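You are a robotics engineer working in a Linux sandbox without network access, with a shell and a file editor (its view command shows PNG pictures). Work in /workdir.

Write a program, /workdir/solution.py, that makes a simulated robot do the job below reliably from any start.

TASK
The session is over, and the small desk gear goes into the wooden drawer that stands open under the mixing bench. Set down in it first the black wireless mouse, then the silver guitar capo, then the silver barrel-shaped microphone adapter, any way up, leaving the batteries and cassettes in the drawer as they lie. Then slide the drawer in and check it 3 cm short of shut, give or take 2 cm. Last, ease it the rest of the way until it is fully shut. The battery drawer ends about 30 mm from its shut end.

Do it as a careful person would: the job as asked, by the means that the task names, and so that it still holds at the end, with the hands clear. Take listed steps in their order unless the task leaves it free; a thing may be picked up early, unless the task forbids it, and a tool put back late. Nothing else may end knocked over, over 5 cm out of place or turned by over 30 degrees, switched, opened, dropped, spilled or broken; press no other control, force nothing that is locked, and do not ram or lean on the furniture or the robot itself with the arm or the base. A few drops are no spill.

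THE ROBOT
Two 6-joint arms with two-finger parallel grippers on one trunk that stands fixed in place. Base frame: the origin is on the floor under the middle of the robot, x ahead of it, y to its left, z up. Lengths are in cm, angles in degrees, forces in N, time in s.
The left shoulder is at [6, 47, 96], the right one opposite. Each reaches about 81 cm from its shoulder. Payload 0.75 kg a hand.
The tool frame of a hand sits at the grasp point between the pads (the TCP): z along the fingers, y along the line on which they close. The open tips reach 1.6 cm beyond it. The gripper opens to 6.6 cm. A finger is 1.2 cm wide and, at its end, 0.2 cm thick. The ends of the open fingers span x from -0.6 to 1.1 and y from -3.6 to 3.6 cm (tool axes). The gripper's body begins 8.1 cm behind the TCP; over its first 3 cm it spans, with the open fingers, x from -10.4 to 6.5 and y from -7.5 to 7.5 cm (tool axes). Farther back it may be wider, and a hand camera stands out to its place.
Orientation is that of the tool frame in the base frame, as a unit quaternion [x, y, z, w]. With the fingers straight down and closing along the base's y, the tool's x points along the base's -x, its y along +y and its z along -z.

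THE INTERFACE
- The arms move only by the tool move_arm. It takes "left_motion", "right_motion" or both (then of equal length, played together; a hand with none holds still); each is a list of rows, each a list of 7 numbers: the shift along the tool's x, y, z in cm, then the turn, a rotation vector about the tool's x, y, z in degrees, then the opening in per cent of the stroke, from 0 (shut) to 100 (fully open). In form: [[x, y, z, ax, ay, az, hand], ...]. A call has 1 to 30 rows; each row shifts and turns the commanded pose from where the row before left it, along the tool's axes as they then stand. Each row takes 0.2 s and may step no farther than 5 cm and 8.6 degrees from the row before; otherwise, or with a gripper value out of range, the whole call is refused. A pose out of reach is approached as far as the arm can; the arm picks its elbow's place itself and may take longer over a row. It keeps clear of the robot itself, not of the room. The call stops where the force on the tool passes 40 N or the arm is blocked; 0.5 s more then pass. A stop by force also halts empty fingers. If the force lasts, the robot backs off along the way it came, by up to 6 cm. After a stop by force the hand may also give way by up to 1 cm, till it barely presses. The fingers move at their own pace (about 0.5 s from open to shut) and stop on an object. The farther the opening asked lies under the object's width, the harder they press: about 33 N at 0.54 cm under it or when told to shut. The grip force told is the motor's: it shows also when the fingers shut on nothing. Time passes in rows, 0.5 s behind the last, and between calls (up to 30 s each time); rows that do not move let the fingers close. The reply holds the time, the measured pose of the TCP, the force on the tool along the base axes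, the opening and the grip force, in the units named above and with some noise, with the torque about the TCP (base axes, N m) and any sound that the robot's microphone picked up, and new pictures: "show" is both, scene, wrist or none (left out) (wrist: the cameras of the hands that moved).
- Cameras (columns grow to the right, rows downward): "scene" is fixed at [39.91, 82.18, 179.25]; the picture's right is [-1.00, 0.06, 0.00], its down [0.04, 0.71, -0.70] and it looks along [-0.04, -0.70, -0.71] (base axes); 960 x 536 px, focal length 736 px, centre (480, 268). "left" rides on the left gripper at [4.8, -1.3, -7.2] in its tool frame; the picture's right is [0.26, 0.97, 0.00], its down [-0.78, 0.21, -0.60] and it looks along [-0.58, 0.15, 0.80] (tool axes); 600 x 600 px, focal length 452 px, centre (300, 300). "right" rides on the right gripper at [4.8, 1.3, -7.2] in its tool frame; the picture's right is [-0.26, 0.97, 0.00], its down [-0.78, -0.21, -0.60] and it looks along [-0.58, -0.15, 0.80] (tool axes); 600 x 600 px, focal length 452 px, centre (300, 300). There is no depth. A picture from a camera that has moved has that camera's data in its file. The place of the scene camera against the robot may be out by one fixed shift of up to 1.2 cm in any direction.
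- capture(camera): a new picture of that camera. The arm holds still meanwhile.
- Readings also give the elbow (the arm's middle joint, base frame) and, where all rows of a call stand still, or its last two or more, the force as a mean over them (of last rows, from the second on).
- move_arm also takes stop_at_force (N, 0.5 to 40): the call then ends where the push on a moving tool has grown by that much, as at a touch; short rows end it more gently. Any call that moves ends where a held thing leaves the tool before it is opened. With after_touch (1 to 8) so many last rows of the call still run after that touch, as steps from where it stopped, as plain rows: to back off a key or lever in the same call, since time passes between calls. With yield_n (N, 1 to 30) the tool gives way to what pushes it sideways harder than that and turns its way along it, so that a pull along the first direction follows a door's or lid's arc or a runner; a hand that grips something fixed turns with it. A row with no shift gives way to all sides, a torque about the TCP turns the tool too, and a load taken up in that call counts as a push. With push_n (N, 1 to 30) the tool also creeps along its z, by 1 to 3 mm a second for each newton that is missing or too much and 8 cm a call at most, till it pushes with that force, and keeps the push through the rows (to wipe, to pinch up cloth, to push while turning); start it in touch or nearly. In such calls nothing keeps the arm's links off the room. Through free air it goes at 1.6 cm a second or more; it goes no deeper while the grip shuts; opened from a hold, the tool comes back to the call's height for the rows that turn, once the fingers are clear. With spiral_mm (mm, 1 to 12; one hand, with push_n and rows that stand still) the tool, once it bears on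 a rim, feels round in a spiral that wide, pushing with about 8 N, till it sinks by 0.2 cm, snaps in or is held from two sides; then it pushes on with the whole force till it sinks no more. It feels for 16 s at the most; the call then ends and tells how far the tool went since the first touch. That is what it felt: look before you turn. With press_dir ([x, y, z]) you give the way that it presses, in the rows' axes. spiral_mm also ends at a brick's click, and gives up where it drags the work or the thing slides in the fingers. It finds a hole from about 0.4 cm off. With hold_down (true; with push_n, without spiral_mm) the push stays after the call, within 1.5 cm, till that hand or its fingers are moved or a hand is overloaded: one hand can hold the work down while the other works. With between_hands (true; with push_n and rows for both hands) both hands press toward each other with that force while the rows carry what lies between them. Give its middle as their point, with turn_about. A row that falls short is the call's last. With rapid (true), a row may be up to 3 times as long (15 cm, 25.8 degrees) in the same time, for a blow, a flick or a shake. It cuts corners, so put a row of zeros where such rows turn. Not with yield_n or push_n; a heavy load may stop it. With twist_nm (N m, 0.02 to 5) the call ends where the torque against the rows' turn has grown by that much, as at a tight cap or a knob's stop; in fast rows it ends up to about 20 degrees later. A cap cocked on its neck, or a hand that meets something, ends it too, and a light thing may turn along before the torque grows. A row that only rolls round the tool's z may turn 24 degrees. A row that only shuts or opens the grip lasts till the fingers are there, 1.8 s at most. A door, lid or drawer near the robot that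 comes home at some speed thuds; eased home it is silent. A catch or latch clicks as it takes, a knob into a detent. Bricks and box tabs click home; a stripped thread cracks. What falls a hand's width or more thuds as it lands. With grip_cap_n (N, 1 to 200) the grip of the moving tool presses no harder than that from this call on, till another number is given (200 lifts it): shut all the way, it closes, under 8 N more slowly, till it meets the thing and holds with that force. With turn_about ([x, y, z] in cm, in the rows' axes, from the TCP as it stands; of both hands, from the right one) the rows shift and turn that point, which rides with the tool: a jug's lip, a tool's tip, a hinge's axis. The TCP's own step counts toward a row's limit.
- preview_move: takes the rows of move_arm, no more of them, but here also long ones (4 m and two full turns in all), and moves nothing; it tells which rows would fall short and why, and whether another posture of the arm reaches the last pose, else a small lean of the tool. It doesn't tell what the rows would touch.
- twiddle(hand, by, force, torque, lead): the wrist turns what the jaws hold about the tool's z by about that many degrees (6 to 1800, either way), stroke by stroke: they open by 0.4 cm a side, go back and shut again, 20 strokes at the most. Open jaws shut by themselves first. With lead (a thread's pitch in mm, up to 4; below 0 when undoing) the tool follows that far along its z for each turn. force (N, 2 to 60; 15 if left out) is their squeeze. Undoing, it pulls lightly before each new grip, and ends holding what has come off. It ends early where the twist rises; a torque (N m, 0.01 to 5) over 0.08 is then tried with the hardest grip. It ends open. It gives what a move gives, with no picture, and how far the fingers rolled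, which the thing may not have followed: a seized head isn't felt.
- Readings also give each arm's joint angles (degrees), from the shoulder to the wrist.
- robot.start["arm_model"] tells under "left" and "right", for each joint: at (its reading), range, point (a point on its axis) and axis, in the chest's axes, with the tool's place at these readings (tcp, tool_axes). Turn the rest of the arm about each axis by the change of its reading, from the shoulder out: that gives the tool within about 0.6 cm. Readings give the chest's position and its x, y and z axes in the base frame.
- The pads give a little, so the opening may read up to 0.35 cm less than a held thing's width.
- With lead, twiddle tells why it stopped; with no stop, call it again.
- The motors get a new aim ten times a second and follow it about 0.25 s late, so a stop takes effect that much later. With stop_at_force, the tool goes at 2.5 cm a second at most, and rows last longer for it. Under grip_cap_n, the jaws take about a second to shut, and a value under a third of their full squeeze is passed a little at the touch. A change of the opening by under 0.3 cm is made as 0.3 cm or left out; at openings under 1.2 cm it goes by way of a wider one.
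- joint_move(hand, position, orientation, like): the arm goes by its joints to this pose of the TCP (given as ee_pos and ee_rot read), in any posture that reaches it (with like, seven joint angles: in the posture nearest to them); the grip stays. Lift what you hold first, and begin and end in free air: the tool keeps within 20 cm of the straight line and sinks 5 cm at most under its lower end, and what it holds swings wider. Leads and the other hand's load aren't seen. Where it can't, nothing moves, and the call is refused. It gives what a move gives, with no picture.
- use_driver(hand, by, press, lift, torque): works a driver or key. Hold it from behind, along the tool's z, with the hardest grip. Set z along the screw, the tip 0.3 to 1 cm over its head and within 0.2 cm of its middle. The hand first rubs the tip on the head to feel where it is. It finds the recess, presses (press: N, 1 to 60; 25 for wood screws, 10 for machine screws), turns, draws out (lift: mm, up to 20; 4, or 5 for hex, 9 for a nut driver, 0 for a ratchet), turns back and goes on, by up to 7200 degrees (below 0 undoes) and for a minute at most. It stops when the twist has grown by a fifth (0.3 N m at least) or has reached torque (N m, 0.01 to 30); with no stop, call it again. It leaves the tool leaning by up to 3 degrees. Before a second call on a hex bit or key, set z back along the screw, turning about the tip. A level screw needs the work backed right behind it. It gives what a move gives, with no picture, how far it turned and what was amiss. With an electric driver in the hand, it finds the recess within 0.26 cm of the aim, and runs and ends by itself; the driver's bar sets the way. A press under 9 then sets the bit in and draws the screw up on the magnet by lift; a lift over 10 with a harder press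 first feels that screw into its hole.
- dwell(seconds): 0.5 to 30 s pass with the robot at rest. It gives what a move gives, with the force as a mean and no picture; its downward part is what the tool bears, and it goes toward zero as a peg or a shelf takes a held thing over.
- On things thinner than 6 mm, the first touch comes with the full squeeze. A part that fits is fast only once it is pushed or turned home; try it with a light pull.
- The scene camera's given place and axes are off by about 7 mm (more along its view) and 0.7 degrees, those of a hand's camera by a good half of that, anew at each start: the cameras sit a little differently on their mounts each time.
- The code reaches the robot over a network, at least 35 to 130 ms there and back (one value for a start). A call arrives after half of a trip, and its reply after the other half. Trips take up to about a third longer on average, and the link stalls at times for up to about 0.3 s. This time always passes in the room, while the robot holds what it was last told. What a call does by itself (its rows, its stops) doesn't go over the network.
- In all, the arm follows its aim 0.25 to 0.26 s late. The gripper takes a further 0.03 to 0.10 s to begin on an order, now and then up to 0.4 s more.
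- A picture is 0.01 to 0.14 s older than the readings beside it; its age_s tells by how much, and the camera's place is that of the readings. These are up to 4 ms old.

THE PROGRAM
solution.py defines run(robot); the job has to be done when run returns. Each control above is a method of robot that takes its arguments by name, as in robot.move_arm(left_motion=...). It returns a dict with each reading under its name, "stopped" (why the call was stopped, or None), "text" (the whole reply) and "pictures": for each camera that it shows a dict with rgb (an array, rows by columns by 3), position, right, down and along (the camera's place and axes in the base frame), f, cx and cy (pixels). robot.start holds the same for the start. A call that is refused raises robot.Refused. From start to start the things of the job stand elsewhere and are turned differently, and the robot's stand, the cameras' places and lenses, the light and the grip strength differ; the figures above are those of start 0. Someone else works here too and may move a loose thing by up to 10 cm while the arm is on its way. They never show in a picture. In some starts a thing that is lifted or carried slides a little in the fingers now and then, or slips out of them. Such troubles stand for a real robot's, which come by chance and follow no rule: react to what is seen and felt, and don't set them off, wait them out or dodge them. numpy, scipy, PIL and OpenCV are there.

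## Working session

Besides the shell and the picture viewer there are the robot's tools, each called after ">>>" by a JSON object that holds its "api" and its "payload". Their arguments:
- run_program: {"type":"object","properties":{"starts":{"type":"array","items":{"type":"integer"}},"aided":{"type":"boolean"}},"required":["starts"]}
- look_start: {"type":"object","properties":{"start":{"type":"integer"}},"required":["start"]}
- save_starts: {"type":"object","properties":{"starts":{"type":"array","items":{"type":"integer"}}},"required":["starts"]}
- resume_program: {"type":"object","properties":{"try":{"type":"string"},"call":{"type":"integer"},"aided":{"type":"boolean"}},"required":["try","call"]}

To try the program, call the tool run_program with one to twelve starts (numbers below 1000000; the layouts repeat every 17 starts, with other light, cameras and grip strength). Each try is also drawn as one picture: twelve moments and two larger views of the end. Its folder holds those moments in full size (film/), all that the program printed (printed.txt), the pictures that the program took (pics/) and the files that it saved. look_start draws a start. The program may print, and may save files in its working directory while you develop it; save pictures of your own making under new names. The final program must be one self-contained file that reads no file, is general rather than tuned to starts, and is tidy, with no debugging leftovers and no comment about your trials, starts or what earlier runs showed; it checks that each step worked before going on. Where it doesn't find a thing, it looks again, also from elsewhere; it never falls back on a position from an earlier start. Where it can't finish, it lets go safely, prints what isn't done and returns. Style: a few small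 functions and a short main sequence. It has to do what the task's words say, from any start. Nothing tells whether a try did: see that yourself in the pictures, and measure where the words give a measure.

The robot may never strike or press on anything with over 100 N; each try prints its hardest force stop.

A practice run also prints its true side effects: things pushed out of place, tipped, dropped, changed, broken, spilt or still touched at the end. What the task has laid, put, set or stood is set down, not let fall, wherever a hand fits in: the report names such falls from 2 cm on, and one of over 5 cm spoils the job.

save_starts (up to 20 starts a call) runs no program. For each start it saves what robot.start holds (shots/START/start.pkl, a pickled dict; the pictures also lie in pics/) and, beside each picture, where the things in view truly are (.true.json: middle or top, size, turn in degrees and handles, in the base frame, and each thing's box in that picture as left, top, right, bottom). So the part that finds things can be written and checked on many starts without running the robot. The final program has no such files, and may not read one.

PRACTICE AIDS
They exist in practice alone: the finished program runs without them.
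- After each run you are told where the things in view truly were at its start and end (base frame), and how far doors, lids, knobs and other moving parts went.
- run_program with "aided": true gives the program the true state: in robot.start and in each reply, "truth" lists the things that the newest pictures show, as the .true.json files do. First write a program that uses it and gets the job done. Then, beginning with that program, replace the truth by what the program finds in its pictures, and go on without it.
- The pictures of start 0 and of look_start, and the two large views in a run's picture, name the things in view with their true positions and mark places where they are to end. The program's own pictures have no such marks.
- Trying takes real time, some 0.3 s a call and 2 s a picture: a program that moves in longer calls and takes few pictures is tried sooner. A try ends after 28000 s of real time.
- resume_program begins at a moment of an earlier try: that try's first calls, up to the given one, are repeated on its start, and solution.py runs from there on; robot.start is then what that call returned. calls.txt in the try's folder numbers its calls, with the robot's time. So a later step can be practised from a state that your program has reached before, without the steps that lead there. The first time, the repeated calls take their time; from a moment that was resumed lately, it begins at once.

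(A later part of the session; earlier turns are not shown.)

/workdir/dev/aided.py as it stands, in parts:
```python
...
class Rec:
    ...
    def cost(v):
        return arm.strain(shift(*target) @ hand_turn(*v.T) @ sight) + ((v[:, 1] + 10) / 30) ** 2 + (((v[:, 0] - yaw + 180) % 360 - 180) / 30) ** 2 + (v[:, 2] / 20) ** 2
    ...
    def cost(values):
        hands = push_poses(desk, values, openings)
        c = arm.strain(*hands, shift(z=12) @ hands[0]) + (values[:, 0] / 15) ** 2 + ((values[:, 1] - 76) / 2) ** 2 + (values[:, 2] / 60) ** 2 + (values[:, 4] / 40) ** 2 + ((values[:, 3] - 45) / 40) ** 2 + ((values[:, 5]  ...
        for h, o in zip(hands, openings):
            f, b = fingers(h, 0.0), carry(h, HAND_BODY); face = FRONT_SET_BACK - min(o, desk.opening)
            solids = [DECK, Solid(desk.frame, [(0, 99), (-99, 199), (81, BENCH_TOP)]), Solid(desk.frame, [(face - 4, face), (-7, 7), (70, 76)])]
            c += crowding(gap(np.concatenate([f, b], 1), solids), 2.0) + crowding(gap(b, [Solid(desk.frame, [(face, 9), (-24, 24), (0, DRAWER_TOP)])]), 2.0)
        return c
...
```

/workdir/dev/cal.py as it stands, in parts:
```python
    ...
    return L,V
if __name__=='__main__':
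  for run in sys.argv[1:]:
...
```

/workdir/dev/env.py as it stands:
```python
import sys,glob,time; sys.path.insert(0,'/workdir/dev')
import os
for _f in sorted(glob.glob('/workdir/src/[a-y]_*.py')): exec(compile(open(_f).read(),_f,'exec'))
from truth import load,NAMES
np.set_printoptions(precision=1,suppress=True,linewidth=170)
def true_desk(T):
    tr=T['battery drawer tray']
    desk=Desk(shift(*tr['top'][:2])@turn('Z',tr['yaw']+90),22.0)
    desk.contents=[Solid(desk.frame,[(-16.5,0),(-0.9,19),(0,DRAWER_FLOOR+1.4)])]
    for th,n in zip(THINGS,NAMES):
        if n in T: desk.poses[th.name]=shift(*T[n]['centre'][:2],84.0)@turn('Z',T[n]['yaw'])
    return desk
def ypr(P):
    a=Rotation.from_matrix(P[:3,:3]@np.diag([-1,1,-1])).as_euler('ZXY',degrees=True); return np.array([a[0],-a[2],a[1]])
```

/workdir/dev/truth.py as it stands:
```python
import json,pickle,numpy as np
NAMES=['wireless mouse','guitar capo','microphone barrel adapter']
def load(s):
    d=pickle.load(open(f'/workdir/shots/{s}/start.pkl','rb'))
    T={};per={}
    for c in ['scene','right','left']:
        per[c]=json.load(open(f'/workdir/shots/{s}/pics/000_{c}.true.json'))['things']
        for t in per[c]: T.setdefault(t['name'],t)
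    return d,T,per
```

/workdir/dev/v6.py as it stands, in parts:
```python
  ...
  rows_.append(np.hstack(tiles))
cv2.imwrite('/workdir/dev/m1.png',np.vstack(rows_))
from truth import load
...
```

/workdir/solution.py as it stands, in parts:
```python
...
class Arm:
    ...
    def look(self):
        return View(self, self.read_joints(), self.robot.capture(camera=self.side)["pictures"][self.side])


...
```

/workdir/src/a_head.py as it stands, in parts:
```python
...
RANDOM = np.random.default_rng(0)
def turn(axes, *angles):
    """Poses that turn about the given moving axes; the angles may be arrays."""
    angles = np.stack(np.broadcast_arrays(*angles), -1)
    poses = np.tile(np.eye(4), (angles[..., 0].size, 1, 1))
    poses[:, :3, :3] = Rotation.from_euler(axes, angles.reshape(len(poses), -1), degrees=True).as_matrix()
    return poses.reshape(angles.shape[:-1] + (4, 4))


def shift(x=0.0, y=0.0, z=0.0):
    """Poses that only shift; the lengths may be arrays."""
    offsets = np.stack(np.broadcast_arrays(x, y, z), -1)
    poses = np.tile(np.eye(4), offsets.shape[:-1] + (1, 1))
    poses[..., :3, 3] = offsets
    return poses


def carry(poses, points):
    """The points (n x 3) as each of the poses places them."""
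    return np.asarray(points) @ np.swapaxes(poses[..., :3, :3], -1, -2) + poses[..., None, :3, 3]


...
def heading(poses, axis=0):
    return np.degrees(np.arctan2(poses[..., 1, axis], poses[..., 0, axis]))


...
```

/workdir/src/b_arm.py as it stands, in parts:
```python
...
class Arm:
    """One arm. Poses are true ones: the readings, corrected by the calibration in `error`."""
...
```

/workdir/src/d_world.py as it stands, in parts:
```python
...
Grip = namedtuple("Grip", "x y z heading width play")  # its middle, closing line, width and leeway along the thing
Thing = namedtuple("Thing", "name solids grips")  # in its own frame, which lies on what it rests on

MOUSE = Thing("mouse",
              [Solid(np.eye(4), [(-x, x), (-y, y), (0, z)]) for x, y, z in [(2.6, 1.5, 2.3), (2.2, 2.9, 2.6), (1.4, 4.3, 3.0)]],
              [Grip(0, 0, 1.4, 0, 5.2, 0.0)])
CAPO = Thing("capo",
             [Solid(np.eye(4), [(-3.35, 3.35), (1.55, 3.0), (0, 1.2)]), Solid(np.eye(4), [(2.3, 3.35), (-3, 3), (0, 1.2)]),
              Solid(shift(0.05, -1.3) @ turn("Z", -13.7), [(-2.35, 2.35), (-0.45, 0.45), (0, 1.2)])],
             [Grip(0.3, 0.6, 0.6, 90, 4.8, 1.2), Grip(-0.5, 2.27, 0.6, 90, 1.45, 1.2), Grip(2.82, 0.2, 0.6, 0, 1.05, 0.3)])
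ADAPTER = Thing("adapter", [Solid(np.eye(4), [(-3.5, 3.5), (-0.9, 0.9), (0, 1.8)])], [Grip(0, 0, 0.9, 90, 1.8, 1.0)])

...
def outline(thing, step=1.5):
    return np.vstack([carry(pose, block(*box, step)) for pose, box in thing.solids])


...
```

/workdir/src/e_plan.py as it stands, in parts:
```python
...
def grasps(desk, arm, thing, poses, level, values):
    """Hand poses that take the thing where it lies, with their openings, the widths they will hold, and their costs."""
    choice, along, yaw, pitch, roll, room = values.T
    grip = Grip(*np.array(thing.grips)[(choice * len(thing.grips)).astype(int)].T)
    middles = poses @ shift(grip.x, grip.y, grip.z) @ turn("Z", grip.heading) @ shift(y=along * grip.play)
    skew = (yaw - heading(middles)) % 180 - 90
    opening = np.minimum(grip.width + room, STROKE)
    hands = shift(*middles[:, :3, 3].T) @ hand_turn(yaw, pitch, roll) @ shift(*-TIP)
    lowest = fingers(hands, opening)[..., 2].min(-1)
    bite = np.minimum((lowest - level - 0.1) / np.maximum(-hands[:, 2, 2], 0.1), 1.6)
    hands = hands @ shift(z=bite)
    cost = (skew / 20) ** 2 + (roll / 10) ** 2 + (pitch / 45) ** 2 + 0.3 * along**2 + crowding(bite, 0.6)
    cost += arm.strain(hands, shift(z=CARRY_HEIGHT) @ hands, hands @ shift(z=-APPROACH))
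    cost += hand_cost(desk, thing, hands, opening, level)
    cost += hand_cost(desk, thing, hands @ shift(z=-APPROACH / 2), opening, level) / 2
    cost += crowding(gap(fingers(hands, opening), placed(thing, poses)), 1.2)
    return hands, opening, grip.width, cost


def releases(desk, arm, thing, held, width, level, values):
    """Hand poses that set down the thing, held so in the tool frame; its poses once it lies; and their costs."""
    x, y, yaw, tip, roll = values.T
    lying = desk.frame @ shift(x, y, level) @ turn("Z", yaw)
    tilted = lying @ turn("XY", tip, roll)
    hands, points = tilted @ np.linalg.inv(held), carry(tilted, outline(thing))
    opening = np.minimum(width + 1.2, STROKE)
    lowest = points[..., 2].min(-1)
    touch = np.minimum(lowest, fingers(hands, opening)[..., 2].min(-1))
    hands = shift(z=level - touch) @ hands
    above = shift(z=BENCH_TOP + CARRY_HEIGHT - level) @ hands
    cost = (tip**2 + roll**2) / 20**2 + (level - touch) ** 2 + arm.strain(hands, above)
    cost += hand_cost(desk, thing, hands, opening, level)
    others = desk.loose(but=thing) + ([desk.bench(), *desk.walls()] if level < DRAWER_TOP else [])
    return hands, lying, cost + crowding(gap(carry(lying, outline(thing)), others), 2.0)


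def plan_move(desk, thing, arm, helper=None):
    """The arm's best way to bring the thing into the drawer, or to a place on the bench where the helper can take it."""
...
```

>>> {"api": "run_program", "payload": {"starts": [5,0], "aided": true}}

```text
start 5: the program ran to its end; ended at 442 s after 220 calls; force stops 0; side effects: none; picture: runs/005_start5/film.png
truly, at the start (base frame, cm): wireless mouse middle [64.5, 27.3, 85.5], turned 81.0 degrees; battery drawer tray top [49.8, 2.0, 71.6], turned -90.0 degrees; guitar capo middle [59.7, -4.9, 84.6], turned -137.0 degrees; microphone barrel adapter middle [67.7, -14.8, 84.9], turned -112.0 degrees; battery drawer middle [44.0, 2.0, 73.6], slid to 22.0 (shut 0.0, open 30.0); rechargeable cell middle [34.5, 3.8, 72.3], turned -81.0 degrees; rechargeable cell middle [37.9, 4.3, 72.3], turned -81.0 degrees; rechargeable cell middle [41.0, 4.0, 72.3], turned -93.0 degrees; rechargeable cell middle [44.2, 4.3, 72.3], turned -83.0 degrees; rechargeable cell middle [47.2, 3.8, 72.3], turned -85.0 degrees; rechargeable cell middle [34.7, 11.3, 72.3], turned -90.0 degrees; rechargeable cell middle [37.9, 11.2, 72.3], turned -81.0 degrees; cassette middle [55.9, -10.0, 72.1], turned -88.0 degrees; rechargeable cell middle [41.5, 11.3, 72.3], turned -94.0 degrees; rechargeable cell middle [44.4, 11.2, 72.3], turned -99.0 degrees; rechargeable cell middle [47.9, 10.7, 72.3], turned -97.0 degrees
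truly, at the end (base frame, cm): wireless mouse middle [65.0, -5.9, 73.1], turned 55.0 degrees; guitar capo middle [63.4, -13.0, 72.2], turned -179.0 degrees; microphone barrel adapter middle [55.7, -5.2, 72.5], turned -87.0 degrees; battery drawer middle [65.8, 2.0, 73.6], slid to 0.21 (shut 0.0, open 30.0); arranger keyboard octave two c key middle [38.7, -51.2, 74.3], turned to -0.0 degrees (shut 0.0, open 3.0); arranger keyboard octave two d key middle [38.1, -53.6, 74.3], turned to -0.0 degrees (shut 0.0, open 3.0); arranger keyboard octave two c sharp key middle [41.7, -52.5, 75.2], turned to -0.0 degrees (shut 0.0, open 3.0); arranger keyboard octave two d sharp key middle [41.7, -54.7, 75.2], turned to -0.0 degrees (shut 0.0, open 3.0); arranger keyboard octave two e key middle [38.7, -56.0, 74.3], turned to -0.0 degrees (shut 0.0, open 3.0); arranger keyboard pitch bend lever middle [39.0, -45.0, 74.1], turned to -0.0 degrees (shut 0.0, open 42.0); arranger keyboard octave two f key middle [38.7, -57.9, 74.3], turned to -0.0 degrees (shut 0.0, open 3.0); arranger keyboard octave two f sharp key middle [41.7, -59.2, 75.2], turned to -0.0 degrees (shut 0.0, open 3.0); arranger keyboard octave two g key middle [38.1, -60.3, 74.3], turned to -0.0 degrees (shut 0.0, open 3.0); arranger keyboard octave two g sharp key middle [41.7, -61.4, 75.2], turned to -0.0 degrees (shut 0.0, open 3.0); arranger keyboard octave two a key middle [38.1, -62.5, 74.3], turned to -0.0 degrees (shut 0.0, open 3.0); arranger keyboard octave two a sharp key middle [41.7, -63.7, 75.2], turned to -0.0 degrees (shut 0.0, open 3.0)
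truly, parts that move: battery drawer slides from 0 (shut) to 300 (open) mm: 220 at the start, 2.1 to 220 on the way, 2.1 at the end; arranger keyboard octave two c key turns from 0 (shut) to 3 (open) degrees: -0 at the start, -0 to -0 on the way, -0 at the end; arranger keyboard octave two c sharp key turns from 0 (shut) to 3 (open) degrees: -0 at the start, -0 to -0 on the way, -0 at the end; arranger keyboard octave two d key turns from 0 (shut) to 3 (open) degrees: -0 at the start, -0 to -0 on the way, -0 at the end; arranger keyboard pitch bend lever turns from 0 (shut) to 42 (open) degrees: -0 at the start, -0 to -0 on the way, -0 at the end; arranger keyboard octave two d sharp key turns from 0 (shut) to 3 (open) degrees: -0 at the start, -0 to -0 on the way, -0 at the end; arranger keyboard octave two e key turns from 0 (shut) to 3 (open) degrees: -0 at the start, -0 to -0 on the way, -0 at the end; arranger keyboard octave two f key turns from 0 (shut) to 3 (open) degrees: -0 at the start, -0 to -0 on the way, -0 at the end

start 0: the program ran to its end; ended at 371 s after 187 calls; force stops 0; side effects: none; picture: runs/005_start0/film.png
truly, at the start (base frame, cm): wireless mouse middle [60.1, 19.6, 85.5], turned 148.0 degrees; battery drawer tray top [49.8, -8.0, 71.6], turned -90.0 degrees; guitar capo middle [64.0, -11.7, 84.6], turned 72.0 degrees; microphone barrel adapter middle [66.6, -20.2, 84.9], turned -169.0 degrees; battery drawer middle [44.0, -8.0, 73.6], slid to 22.0 (shut 0.0, open 30.0); rechargeable cell middle [34.5, -6.2, 72.3], turned -81.0 degrees; rechargeable cell middle [37.9, -5.7, 72.3], turned -81.0 degrees; rechargeable cell middle [41.0, -6.0, 72.3], turned -93.0 degrees; rechargeable cell middle [44.2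, -5.7, 72.3], turned -83.0 degrees; rechargeable cell middle [34.7, 1.3, 72.3], turned -90.0 degrees; rechargeable cell middle [37.9, 1.2, 72.3], turned -81.0 degrees; rechargeable cell middle [47.2, -6.2, 72.3], turned -85.0 degrees; rechargeable cell middle [41.5, 1.3, 72.3], turned -94.0 degrees; rechargeable cell middle [44.4, 1.2, 72.3], turned -99.0 degrees; rechargeable cell middle [47.9, 0.7, 72.3], turned -97.0 degrees; rechargeable cell middle [34.8, 7.8, 72.3], turned -94.0 degrees
truly, at the end (base frame, cm): battery drawer middle [65.6, -8.0, 73.6], slid to 0.42 (shut 0.0, open 30.0); arranger keyboard pitch bend lever middle [39.0, -55.0, 74.1], turned to -0.0 degrees (shut 0.0, open 42.0); arranger keyboard octave two c key middle [38.7, -61.2, 74.3], turned to -0.0 degrees (shut 0.0, open 3.0); arranger keyboard octave two c sharp key middle [41.7, -62.5, 75.2], turned to -0.0 degrees (shut 0.0, open 3.0); arranger keyboard octave two d key middle [38.1, -63.6, 74.3], turned to -0.0 degrees (shut 0.0, open 3.0); arranger keyboard octave two d sharp key middle [41.7, -64.7, 75.2], turned to -0.0 degrees (shut 0.0, open 3.0); arranger keyboard octave two e key middle [38.7, -66.0, 74.3], turned to -0.0 degrees (shut 0.0, open 3.0); keyboard volume knob middle [53.0, -51.0, 77.4], turned to 135.0 degrees (shut 0.0, open 270.0); arranger keyboard octave two f key middle [38.7, -67.9, 74.3], turned to -0.0 degrees (shut 0.0, open 3.0); arranger keyboard record button middle [53.0, -57.5, 76.9], slid to -0.0 (shut 0.0, open 0.3); arranger keyboard octave two f sharp key middle [41.7, -69.2, 75.2], turned to -0.0 degrees (shut 0.0, open 3.0); arranger keyboard octave two g key middle [38.1, -70.3, 74.3], turned to -0.0 degrees (shut 0.0, open 3.0); arranger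 keyboard playback button middle [53.0, -62.3, 76.9], slid to -0.0 (shut 0.0, open 0.3); arranger keyboard octave two g sharp key middle [41.7, -71.4, 75.2], turned to -0.0 degrees (shut 0.0, open 3.0); arranger keyboard octave two a key middle [38.1, -72.5, 74.3], turned to -0.0 degrees (shut 0.0, open 3.0); arranger keyboard octave two a sharp key middle [41.7, -73.7, 75.2], turned to -0.0 degrees (shut 0.0, open 3.0)
truly, parts that move: battery drawer slides from 0 (shut) to 300 (open) mm: 220 at the start, 4.2 to 220 on the way, 4.2 at the end; arranger keyboard pitch bend lever turns from 0 (shut) to 42 (open) degrees: -0 at the start, -0 to -0 on the way, -0 at the end; arranger keyboard octave two c key turns from 0 (shut) to 3 (open) degrees: -0 at the start, -0 to -0 on the way, -0 at the end; arranger keyboard octave two c sharp key turns from 0 (shut) to 3 (open) degrees: -0 at the start, -0 to -0 on the way, -0 at the end; arranger keyboard octave two d key turns from 0 (shut) to 3 (open) degrees: -0 at the start, -0 to -0 on the way, -0 at the end; arranger keyboard octave two d sharp key turns from 0 (shut) to 3 (open) degrees: -0 at the start, -0 to -0 on the way, -0 at the end; arranger keyboard octave two e key turns from 0 (shut) to 3 (open) degrees: -0 at the start, -0 to -0 on the way, -0 at the end; arranger keyboard octave two f key turns from 0 (shut) to 3 (open) degrees: -0 at the start, -0 to -0 on the way, -0 at the end
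```

```bash
cd /workdir; grep -v '^look\|^scene' runs/005_start5/out.txt | cut -c1-220; echo; grep -v '^look\|^scene\|dz' runs/005_start0/out.txt | cut -c1-200
```

```text
pairs 1403 [ 0.97 -0.64  0.15 -1.32 -0.06 -3.46  0.66 -0.24 -0.75 -0.46 -0.14 -0.18] [ 1.17 -0.42 -0.48 -2.28 -1.65  2.03 -0.21 -0.06  0.13  0.62  0.22  0.21]
mouse costs [  1.41 256.63] left ypr [-9. 23. -0.] thing yaw 81.0 w 5.2 6.6 release [-48.  25.  -1.]
 hover [0.02 0.09 0.  ] [ 0.6 -0.1 -7.7]
moved at hover [70.4 20.7 84. ] [64.5 27.3 84. ]
mouse costs [  2.56 242.88] left ypr [-4. 38. -1.] thing yaw 86.0 w 5.2 6.6 release [-36.  34.   0.]
 hover [ 0.03 -0.12  0.08] [ 24.9 -13.6  -2.6]
 near [ 0.07  0.02 -0.  ] [-25.2  12.3   0.9]
 down [ 0.12 -0.03  0.47] [-27.6  13.6   6.7]
 width 5.46 32.7 [0.14 0.09 0.32] [-22.2  10.2   7.2]
 lifted 5.46 in hand [ 0.67 -0.58  0.61] planned [ 0.44 -0.    0.33] 85.0 2
   STOP stopped in row 9 (left hand): the held thing left the tool; the commanded pose is now the measured one
 above [21.23 17.54 -0.98] [-10.    6.2  -1.7] 0.0
 lies [66.5, 12.8, 85.5] 90.0 0 planned [43.4  -5.35 71.93] 54.0
mouse costs [  2.75 180.94] left ypr [-1. 40. -2.] thing yaw 90.0 w 5.2 6.6 release [-33.  36.  -1.]
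 hover [ 0.05 -0.09 -0.05] [ 3.9 -2.8  4.2]
 near [ 0.05 -0.05 -0.04] [-19.1  14.6   1.3]
 down [ 0.12 -0.01  0.37] [-24.7  16.2   6.2]
 width 5.46 33.2 [0.22 0.07 0.32] [-15.2  11.    6.2]
 lifted 5.46 in hand [ 0.69 -0.52  0.55] planned [ 0.44 -0.    0.42] 90.0 2
 above [-0.02 -0.06  0.11] [ 13.1 -24.3  -3.7] 5.35
 low [ 0.05  0.03 -0.1 ] [-8.5 15.4  5.6] 5.35
 in hand [ 0.88 -0.53  0.5 ] 56.0 9
  dz 1.2 [0.04 0.15 1.15] [-5.4  9.8  5.1]
  dz 0.8 [0.01 0.2  0.69] [-9.1 16.7  7.4]
  dz 0.4 [0.05 0.13 0.5 ] [-9.1 15.2  8.4]
  dz 0 [ 0.15 -0.02  0.46] [-8.3 13.1  9.2]
  dz -0.4 [ 0.17 -0.11  0.34] [-8.5 15.5 12. ]
  dz -0.8 [ 0.25 -0.26  0.33] [-8.1 15.2 13.9]
 lies [43.2, -5.9, 73.1] 55.0 0 planned [43.42 -5.38 71.92] 58.0
capo costs [14.64  6.34] right ypr [35. 28.  1.] thing yaw -137.0 w 4.8 6.6 release [ -9.  17. -12.]
 hover [-0.03  0.09 -0.09] [-22.2 -16.4  -1.5]
 near [-0.17  0.06 -0.02] [-21.1 -15.7   0.6]
 down [0.1  0.15 0.49] [13.7 13.1 15.8]
 width 4.91 33.4 [ 0.51 -0.34  0.53] [-20.4 -16.4   7.2]
 lifted 4.91 in hand [0.3  0.85 1.91] planned [-0.06  0.69  1.66] -136.0 2
 above [0.05 0.02 0.01] [11.2 13.  -4.6] 4.91
 low [-0.21 -0.08 -0.  ] [-5.2 -5.8  4.9] 4.91
 in hand [0.35 0.69 1.95] 178.0 16
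  dz 1.2 [-0.32 -0.14  1.21] [-4.1 -3.5  5.1]
  dz 0.8 [-0.35 -0.16  0.7 ] [-5.3 -7.3  5.4]
  dz 0.4 [-0.35 -0.12  0.35] [-2.9 -2.2  5. ]
  dz 0 [-0.34 -0.13  0.18] [-7.3 -6.7  7.2]
  dz -0.4 [-0.36 -0.16 -0.16] [-7.7 -9.6  9.6]
  dz -0.8 [-0.27 -0.1  -0.19] [ -9.5 -10.   12.8]
 lies [41.6, -13.0, 72.2] -179.0 0 planned [ 42.   -12.89  72.31] 177.0
adapter costs [208.19   3.71] right ypr [59. 39. -1.] thing yaw -112.0 w 1.8 5.1 release [93. 27. 14.]
 hover [ 0.08 -0.03 -0.15] [6. 1. 6.]
 near [ 0.05  0.09 -0.09] [-27.   -9.8  -0.8]
 down [ 0.22 -0.04  0.54] [-6.7 -4.2  9.9]
 width 1.66 32.7 [-0.02  0.32  0.48] [13.7  3.4 12. ]
 lifted 1.66 in hand [0.41 0.48 1.8 ] planned [-0.06  0.12  1.48] -121.0 2
 above [-0.1   0.11 -0.1 ] [13.4 12.7 -4.8] 1.66
 low [0.03 0.01 0.04] [4.1 2.  4.8] 1.66
 in hand [-0.42  0.66  2.01] -85.0 18
  dz 1.2 [-0.12  0.01  1.23] [ 0.1 -2.6  5.9]
  dz 0.8 [-0.19 -0.05  0.74] [-2.7 -2.   4.8]
  dz 0.4 [-0.2  -0.08  0.33] [-3.  -2.9  6. ]
  dz 0 [-0.23 -0.05  0.11] [-5.2 -6.4  9.2]
  dz -0.4 [-0.26 -0.01 -0.1 ] [-7.3 -8.1 11.4]
  dz -0.8 [-0.31 -0.05 -0.51] [-7.6 -9.7 10.4]
 lies [33.9, -5.2, 72.5] -87.0 0 planned [34.78 -5.84 72.38] -75.0
push 2.392465715834724 right [-10.22  76.68   3.37   5.    -0.13  61.79]
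ready tip 24.55 [ 0.   -0.04 -0.14] [2.6 4.5 4.1]
at 6 tip 7.23 [-0.06  0.24 -0.67] [-16.5 -15.4   8. ]
 now 7.69
to 3 tip 3.68 [-0.02  0.25 -0.61] [-18.6 -10.8   5.8]
to 3 tip 3.01 [-0.    0.13 -0.17] [-18.9  -9.9   3.5]
 now 3.53
to 1 tip 2.15 [-0.03  0.37 -0.87] [-18.4 -14.5  10.9]
more tip 1.86 [-0.02  0.46 -0.89] [-18.3 -13.8   9.3]
more tip 1.45 [-0.    0.38 -0.87] [-18.9 -14.2   8.8]
more tip 1.17 [ 0.02  0.41 -0.87] [-19.5 -11.1   9. ]
more tip 0.77 [ 0.04  0.45 -0.84] [-19.8 -13.5   9. ]
more tip 0.37 [ 0.06  0.47 -0.77] [-20.3 -13.7   8. ]
more tip -0.0 [ 0.08  0.41 -0.79] [-19.8 -15.1   8.7]
more tip -0.4 [ 0.08  0.42 -0.74] [-20.3 -13.7   9.7]
 now 0.21

pairs 1557 [-0.07  0.14 -0.3  -0.39 -0.82  5.46  0.27  0.29 -0.81  0.11  0.1   0.17] [-1.37  0.05 -0.03  3.46  0.06 -2.05  0.18  0.18  0.51 -0.18 -0.31 -0.3 ]
mouse costs [  7.67 182.17] left ypr [-124.   -4.   12.] thing yaw 148.0 w 5.2 6.6 release [-176.   -4.   31.]
 hover [ 0.01  0.07 -0.19] [-2.1  0.   3.5]
 near [-0.05 -0.06  0.12] [ 4.9 -3.   6.8]
 down [-0.05  0.06 -0.09] [-23.6  12.3   2.5]
 width 5.28 33.4 [ 0.18  0.05 -0.05] [-23.9  12.8   0.4]
 lifted 5.28 in hand [ 0.42 -0.2   0.76] planned [0.51 0.02 0.94] 149.0 2
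 above [-0.11 -0.2   0.29] [ 3.5 -8.3  5.1] 5.28
 low [ 0.1  -0.16 -0.02] [ 3.  -4.9  2.2] 5.28
 in hand [0.24 0.12 0.8 ] 96.0 19
 lies [37.4, -14.8, 73.1] 96.0 0 planned [ 37.4  -14.59  72.54] 95.0
capo costs [146.39   4.95] right ypr [63. 23. -3.] thing yaw 72.0 w 1.45 3.2 release [15. 14. -3.]
 hover [-0.09 -0.09 -0.17] [-7.4 -3.8  3.7]
 near [ 0.1   0.08 -0.14] [6.2 2.9 3.8]
 down [0.01 0.16 0.  ] [-7.1 -3.6  1.6]
 width 1.09 32.7 [ 0.01  0.13 -0.12] [-13.8  -8.    0.6]
 lifted 1.09 in hand [-0.65 -2.34  1.64] planned [-1.07 -2.02  2.15] 62.0 3
 above [ 0.06 -0.1   0.09] [11.   8.7 -2.4] 1.09
 low [-0.15  0.07 -0.13] [-1.5 -2.6  2.7] 1.09
 in hand [-0.66 -2.44  1.81] 15.0 10
 lies [43.2, -23.1, 72.2] 16.0 0 planned [ 43.51 -22.58  72.19] 24.0
adapter costs [223.49   3.07] right ypr [12. 29. -1.] thing yaw -169.0 w 1.8 4.6 release [ 1. 24. -0.]
 hover [-0.04  0.    0.17] [-1.4 -1.6 -0.8]
 near [ 0.13 -0.02 -0.08] [-14.   -6.5   1.1]
 down [ 0.05 -0.01 -0.15] [9.9 5.3 3.9]
 width 1.66 32.9 [ 0.09  0.01 -0.08] [-12.7  -7.1   0.6]
 lifted 1.66 in hand [ 0.84 -0.07  0.61] planned [0.88 0.01 0.78] -169.0 3
 above [-0.07  0.04 -0.27] [-11.  -11.3  -2.3] 1.66
 low [ 0.06 -0.03 -0.07] [3.3 3.7 4.3] 1.66
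 in hand [ 0.87 -0.1   0.63] -179.0 5
 lies [45.9, -13.0, 72.5] -178.0 0 planned [ 45.71 -12.77  71.93] -180.0
push 2.5848398467453757 left [10.17 76.76 -1.03  5.   -2.25 61.16]
ready tip 24.55 [ 0.   -0.09  0.06] [ 1.3 -5.   4.9]
at 6 tip 8.16 [-0.1  -0.27 -1.14] [-23.1  21.8   9.8]
 now 8.29
to 3 tip 3.84 [-0.01 -0.27 -1.19] [-25.7  19.7   2.8]
to 3 tip 3.47 [-0.02 -0.25 -0.85] [-24.5  15.   -1.6]
to 3 tip 3.24 [-0.02 -0.22 -0.56] [-19.8   2.7  -8.2]
 now 3.44
to 1 tip 2.68 [-0.07 -0.47 -0.91] [-21.5  16.1  10.9]
more tip 2.53 [-0.06 -0.52 -0.98] [-25.1  20.4  12.4]
more tip 1.99 [-0.03 -0.47 -1.  ] [-25.6  21.9  11.2]
more tip 1.66 [-0.01 -0.51 -0.99] [-26.5  21.1  11.4]
more tip 1.21 [ 0.01 -0.46 -0.94] [-26.5  21.1  11.5]
more tip 0.88 [ 0.03 -0.51 -0.91] [-26.9  20.6  10.8]
more tip 0.47 [ 0.06 -0.53 -0.95] [-26.9  21.5  11. ]
more tip 0.19 [ 0.07 -0.54 -0.87] [-27.1  19.9  10.6]
 now 0.42
```

View /workdir/runs/005_start5/film.png

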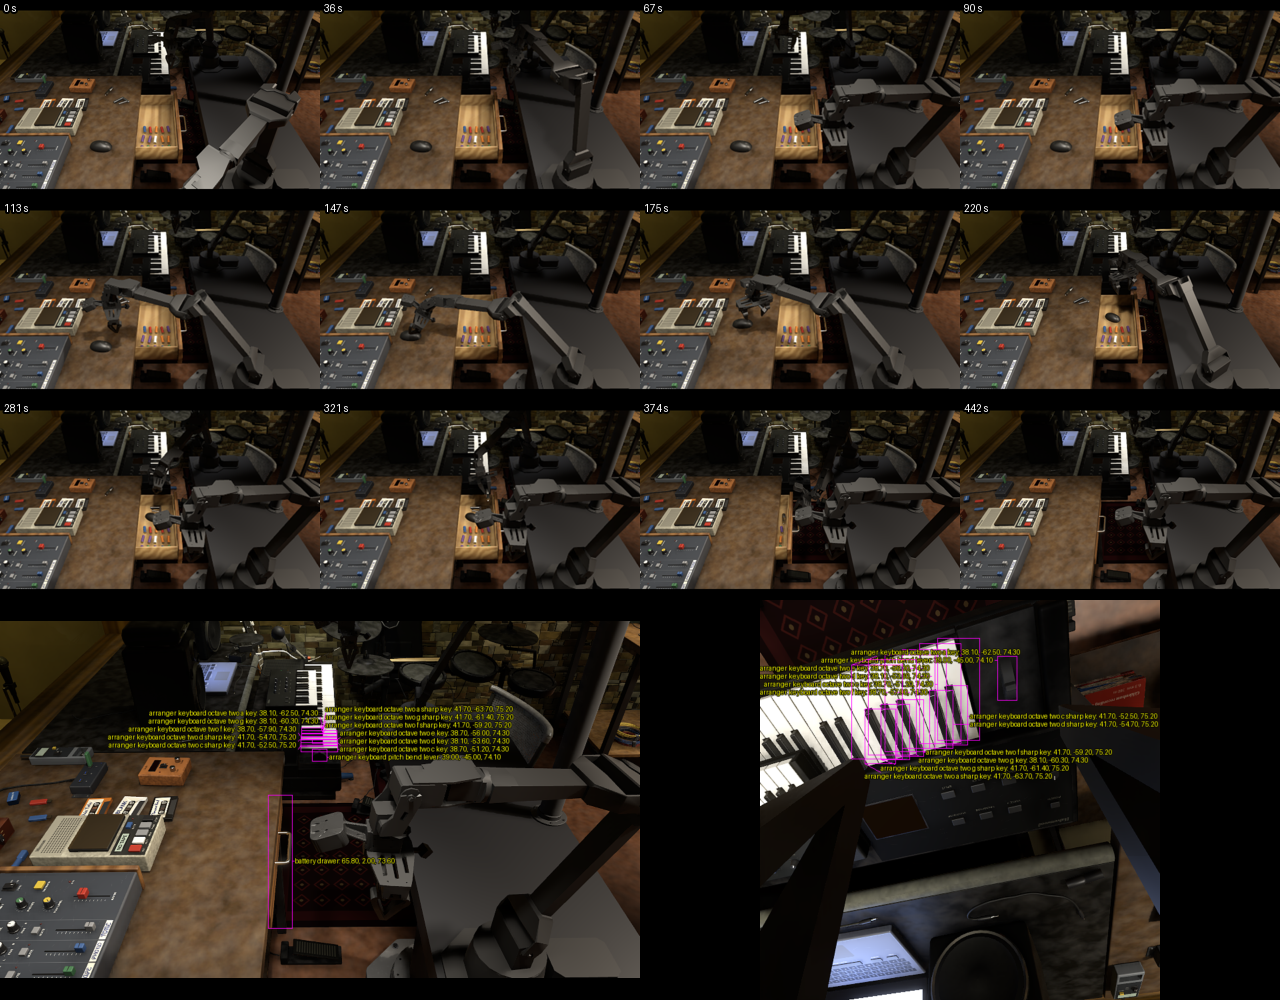

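```bash
cd /workdir && ls -la --time-style=full-iso solution.py runs/005_start5 runs/005_start0 | cut -c30-; cat > dev/logs.py <<'E'
import pickle,cv2,numpy as np
def readlog(run):
    """list of dicts: tag, side, joints, picture, truth"""
    L=pickle.load(open(f'/workdir/runs/{run}/log.pkl','rb')); out=[]; last=L[0][2]; tag='survey'
    for name,kw,rep in L[1:]:
        if name=='say':
            if kw.startswith('look') or kw.startswith('scene'): tag=kw
        elif name=='capture':
            c=kw['camera']; out.append(dict(tag=tag,side=c,reply=last,picture=rep['pictures'][c],truth=rep.get('truth')))
        else: last=rep
    return L[0][2],out
def sheet(ims,labels,cols,size,out):
    rows=(len(ims)+cols-1)//cols; M=np.zeros((rows*size,cols*size,3),np.uint8)
    for k,(im,l) in enumerate(zip(ims,labels)):
        im=cv2.resize(im,(size,size),interpolation=cv2.INTER_AREA if im.shape[0]>size else cv2.INTER_CUBIC)
        im=np.ascontiguousarray((im if im.ndim==3 else np.dstack([im]*3))[...,::-1]); cv2.putText(im,l,(3,12),0,0.42,(0,255,255),1)
        M[k//cols*size:(k//cols+1)*size,k%cols*size:(k%cols+1)*size]=im
    cv2.imwrite(out,M)
if __name__=='__main__':
    import sys
    _,V=readlog(sys.argv[1]); V=[(i,v) for i,v in enumerate(V) if v['side']!='scene' and eval(sys.argv[2],dict(i=i,t=v['tag']))]
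    sheet([v['picture']['rgb'] for i,v in V],['%d %s %s'%(i,v['side'][0],v['tag']) for i,v in V],int(sys.argv[3]),int(sys.argv[4]),'/workdir/dev/m1.png')
E
python dev/logs.py 005_start5 "1" 9 215
```

```text
4 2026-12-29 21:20:46.987052685 +0000 solution.py



4096 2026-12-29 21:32:23.810361458 +0000 .
4096 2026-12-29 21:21:34.502337727 +0000 ..
3729 1970-01-01 00:00:00.000000000 +0000 calls.txt
4096 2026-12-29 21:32:23.794361458 +0000 film
2868 1970-01-01 00:00:00.000000000 +0000 film.png
3962 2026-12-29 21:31:55.618360428 +0000 log.pkl
3910 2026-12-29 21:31:44.698138313 +0000 out.txt
4096 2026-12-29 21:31:45.299736697 +0000 pics
   0 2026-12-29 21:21:34.778172527 +0000 printed.txt
9984 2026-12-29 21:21:34.508822193 +0000 solution.py



4096 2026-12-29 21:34:11.394365391 +0000 .
4096 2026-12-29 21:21:34.502337727 +0000 ..
4411 1970-01-01 00:00:00.000000000 +0000 calls.txt
4096 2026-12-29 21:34:11.334365388 +0000 film
9750 1970-01-01 00:00:00.000000000 +0000 film.png
0805 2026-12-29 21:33:41.958364315 +0000 log.pkl
4747 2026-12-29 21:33:31.213662164 +0000 out.txt
4096 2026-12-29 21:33:31.857047156 +0000 pics
   0 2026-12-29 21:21:34.619007136 +0000 printed.txt
9984 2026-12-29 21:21:34.351670992 +0000 solution.py
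```

View /workdir/dev/m1.png

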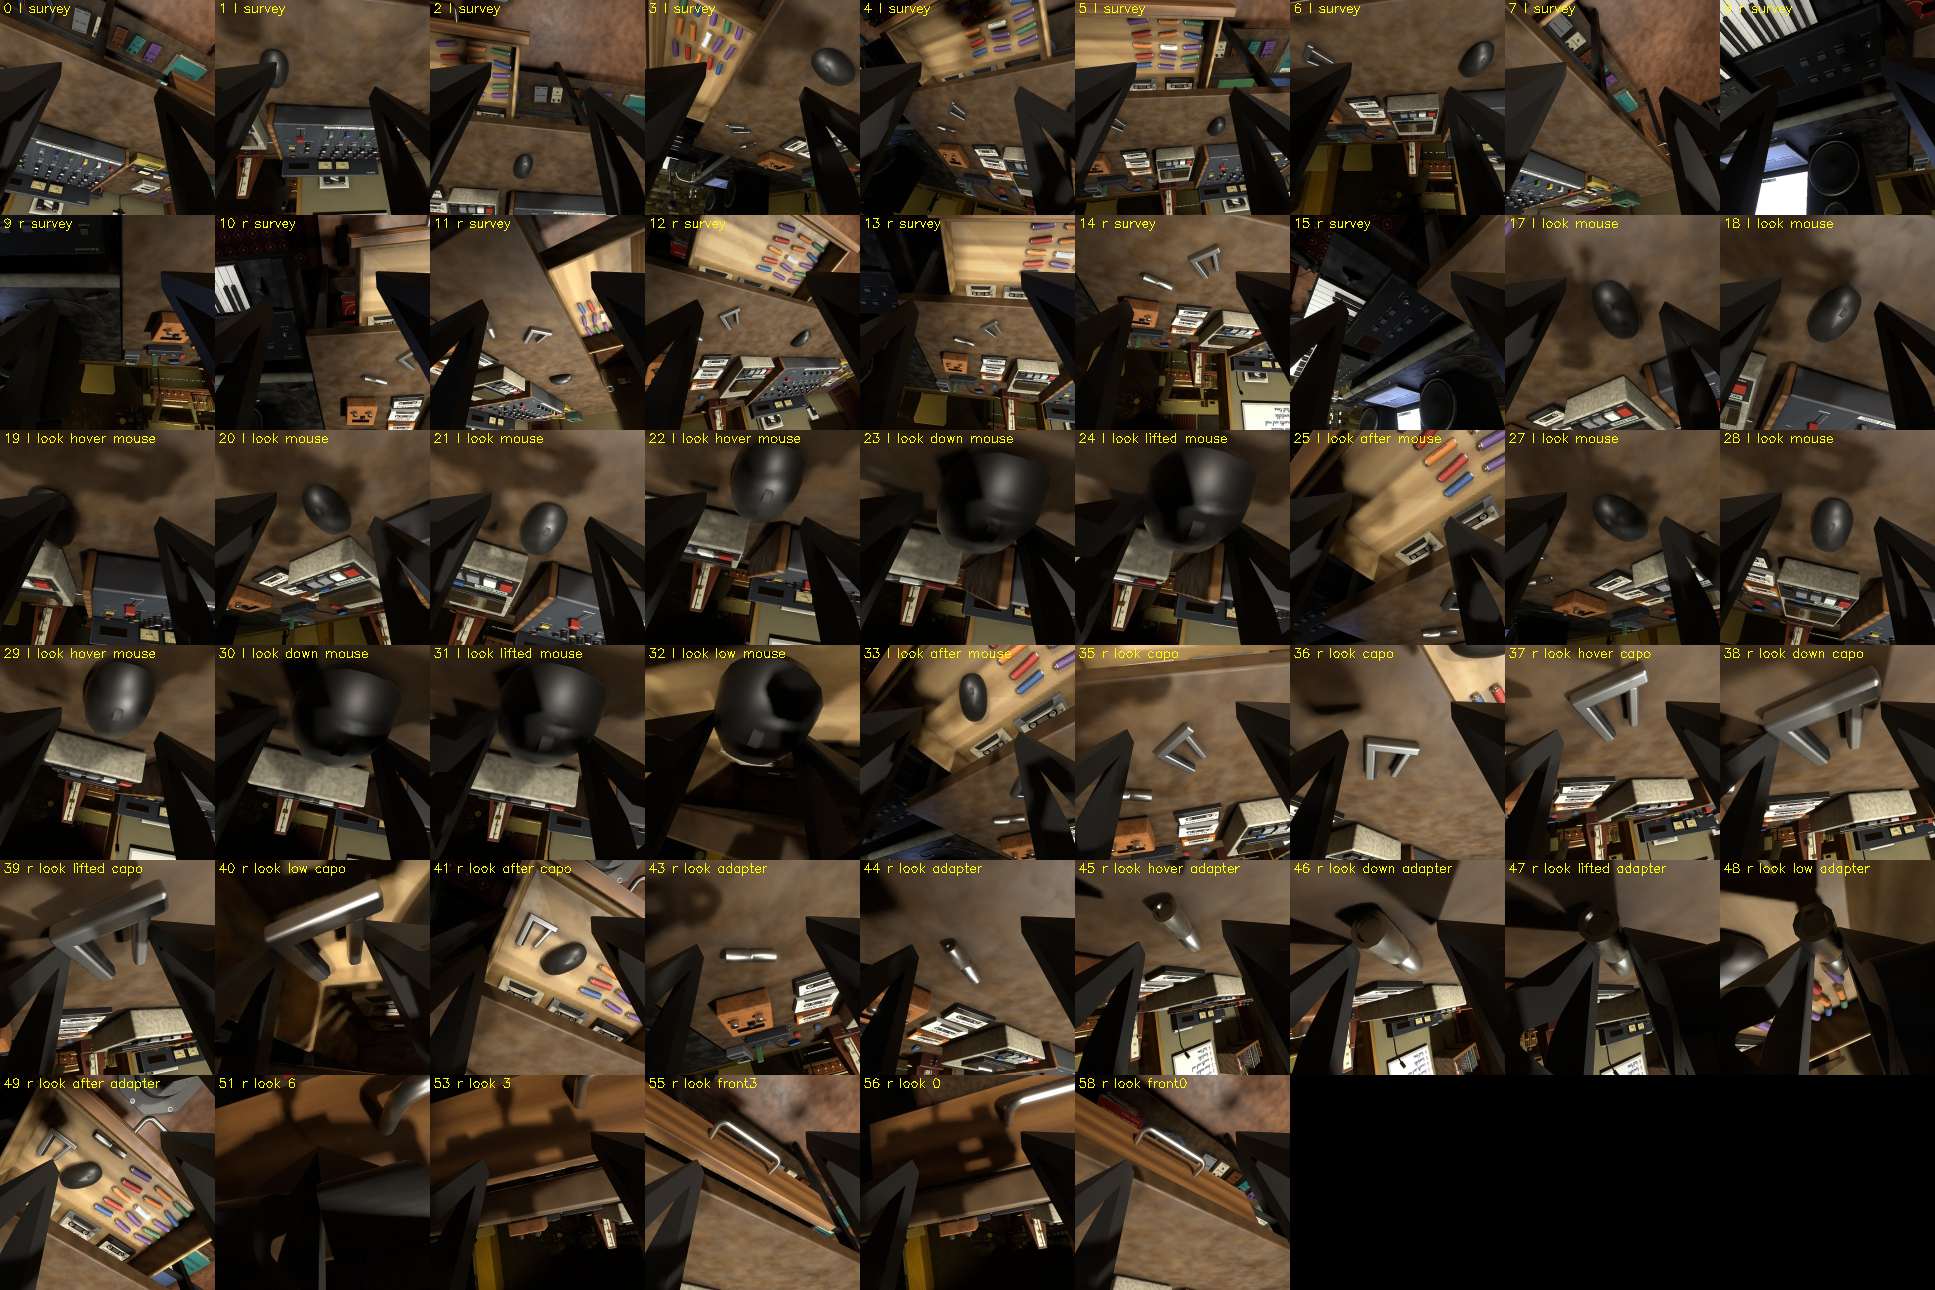

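```bash
cd /workdir && python - <<'E'
p='src/e_plan.py'; s=open(p).read()
s=s.replace('''    x, y, yaw, tip, roll = values.T
    lying = desk.frame @ shift(x, y, level) @ turn("Z", yaw)
    tilted = lying @ turn("XY", tip, roll)
    hands, points = tilted @ np.linalg.inv(held), carry(tilted, outline(thing))
''','''    x, y, yaw, tip, roll = values.T
    facing = turn("Z", 90 - heading(np.linalg.inv(held), axis=1))
    spots = shift(*(desk.frame @ shift(x, y, level))[:, :3, 3].T)
    lying, tilted = spots @ turn("Z", yaw) @ facing, spots @ turn("ZXY", yaw, roll, tip) @ facing
    hands, points = tilted @ np.linalg.inv(held), carry(tilted, outline(thing))
''')
s=s.replace("(skew / 20) ** 2 + (roll / 10) ** 2","(skew / thing.skew) ** 2 + (roll / thing.roll) ** 2")
open(p,'w').write(s)
p='src/d_world.py'; s=open(p).read()
s=s.replace('"name solids grips")','"name solids grips skew roll")').replace("[Grip(0, 0, 1.4, 0, 5.2, 0.0)])","[Grip(0, 0, 1.4, 0, 5.2, 0.0)], 20, 12)")
s=s.replace("1.05, 0.3)])","1.05, 0.3)], 18, 8)").replace("1.8, 1.0)])","1.8, 1.0)], 24, 18)").replace("(1.55, 3.0)","(1.7, 3.0)").replace("2.27, 0.6, 90, 1.45","2.35, 0.6, 90, 1.25")
open(p,'w').write(s)
E
cat > dev/t3.py <<'E'
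exec(open('/workdir/dev/env.py').read())
def s0(cost,bounds): return search0(cost,bounds)
search0=search
def mk(tries,rounds,n,keep,mask,cauchy,cross,s1=0.25,s2=0.01):
    def f(cost,bounds):
        low,high=np.transpose(bounds).astype(float)
        values=RANDOM.uniform(low,high,(tries,len(low))); costs=cost(values)
        for spread in np.geomspace(s1,s2,rounds):
            best=np.argsort(costs)[:int(keep*spread)+3]
            steps=(RANDOM.standard_cauchy((n,len(low)))*0.5 if cauchy else RANDOM.normal(size=(n,len(low))))*spread*(RANDOM.random((n,len(low)))<mask)
            par=values[RANDOM.choice(best,n)]
            if cross: par=par+cross*(values[RANDOM.choice(best,n)]-values[RANDOM.choice(best,n)])*(RANDOM.random((n,1))<0.5)
            new=np.clip(par+steps*(high-low),low,high)
            values,costs=np.r_[values[best],new],np.r_[costs[best],cost(new)]
        return values[costs.argmin()],costs.min()
    return f
def isl(tries,rounds,n,kids,mask,s1=0.2,s2=0.01):
    def f(cost,bounds):
        low,high=np.transpose(bounds).astype(float)
        values=RANDOM.uniform(low,high,(tries,len(low))); costs=cost(values)
        for spread,count in zip(np.geomspace(s1,s2,rounds),np.geomspace(n,2,rounds).astype(int)):
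            best=np.argsort(costs)[:count]; values,costs=values[best],costs[best]
            shape=(kids//count,count,len(low))
            new=np.clip(values+RANDOM.normal(0,spread,shape)*(RANDOM.random(shape)<mask)*(high-low),low,high)
            new=np.r_[values[None],new]; c=np.r_[costs[None],cost(new[1:].reshape(-1,len(low))).reshape(shape[:2])]
            values,costs=new[c.argmin(0),np.arange(count)],c.min(0)
        return values[costs.argmin()],costs.min()
    return f
V={'base':mk(3000,25,250,200,.4,0,0),'cauchy':mk(2000,50,250,200,.3,1,0),'cross':mk(2000,50,250,200,.3,1,.6),'isl':isl(2000,50,80,250,.35),'isl2':isl(2000,50,120,250,.35,0.15,0.02)}
cases=[(0,MOUSE,0,0),(7,MOUSE,0,1),(12,MOUSE,0,1),(12,CAPO,1,0),(15,ADAPTER,1,0),(11,ADAPTER,1,0),(5,CAPO,1,0)]
for name in sys.argv[1:]:
    search=V[name]; t0=time.time(); out=[]
    for s,th,a,rel in cases:
        d,T,_=load(s)
        class R: start=d
        arms=[Arm(R,x) for x in('left','right')]; desk=true_desk(T)
        out.append([plan_move(desk,th,arms[a],arms[1-a] if rel else None).cost for k in range(3)])
    print(name,'%.1fs'%((time.time()-t0)/21),*np.sort(out))
E
export OMP_NUM_THREADS=1; python dev/t3.py base cauchy isl2 & python dev/t3.py cross isl; wait
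```

```text
cross 1.9s [ 6.4  6.5 11. ] [12.6 12.6 12.6] [11.5 13.7 20.2] [5.5 5.5 5.5] [ 9.5  9.5 12.9] [3.3 3.3 3.5] [3.  3.4 4. ]
isl 1.8s [6.5 6.9 7.2] [12.7 12.9 12.9] [11.6 11.7 11.7] [5.6 5.6 5.7] [9.5 9.6 9.9] [3.3 3.3 3.5] [3. 3. 3.]
base 1.3s [ 7.4  7.4 11.3] [12.8 13.7 15.5] [11.8 12.7 20.2] [5.7 5.9 6.5] [10.  10.4 10.7] [3.4 3.6 3.7] [3.1 3.3 3.6]
cauchy 1.9s [6.5 7.3 8.6] [12.6 12.8 15.2] [11.5 11.5 13.7] [ 6.2  6.3 10.2] [9.5 9.5 9.5] [3.3 3.3 6.7] [3.1 3.2 3.4]
isl2 1.8s [7.  7.2 7.7] [12.7 12.8 13.6] [11.6 11.8 12.2] [5.6 5.6 5.6] [9.5 9.5 9.5] [3.3 3.4 3.4] [3.  3.  3.1]
```

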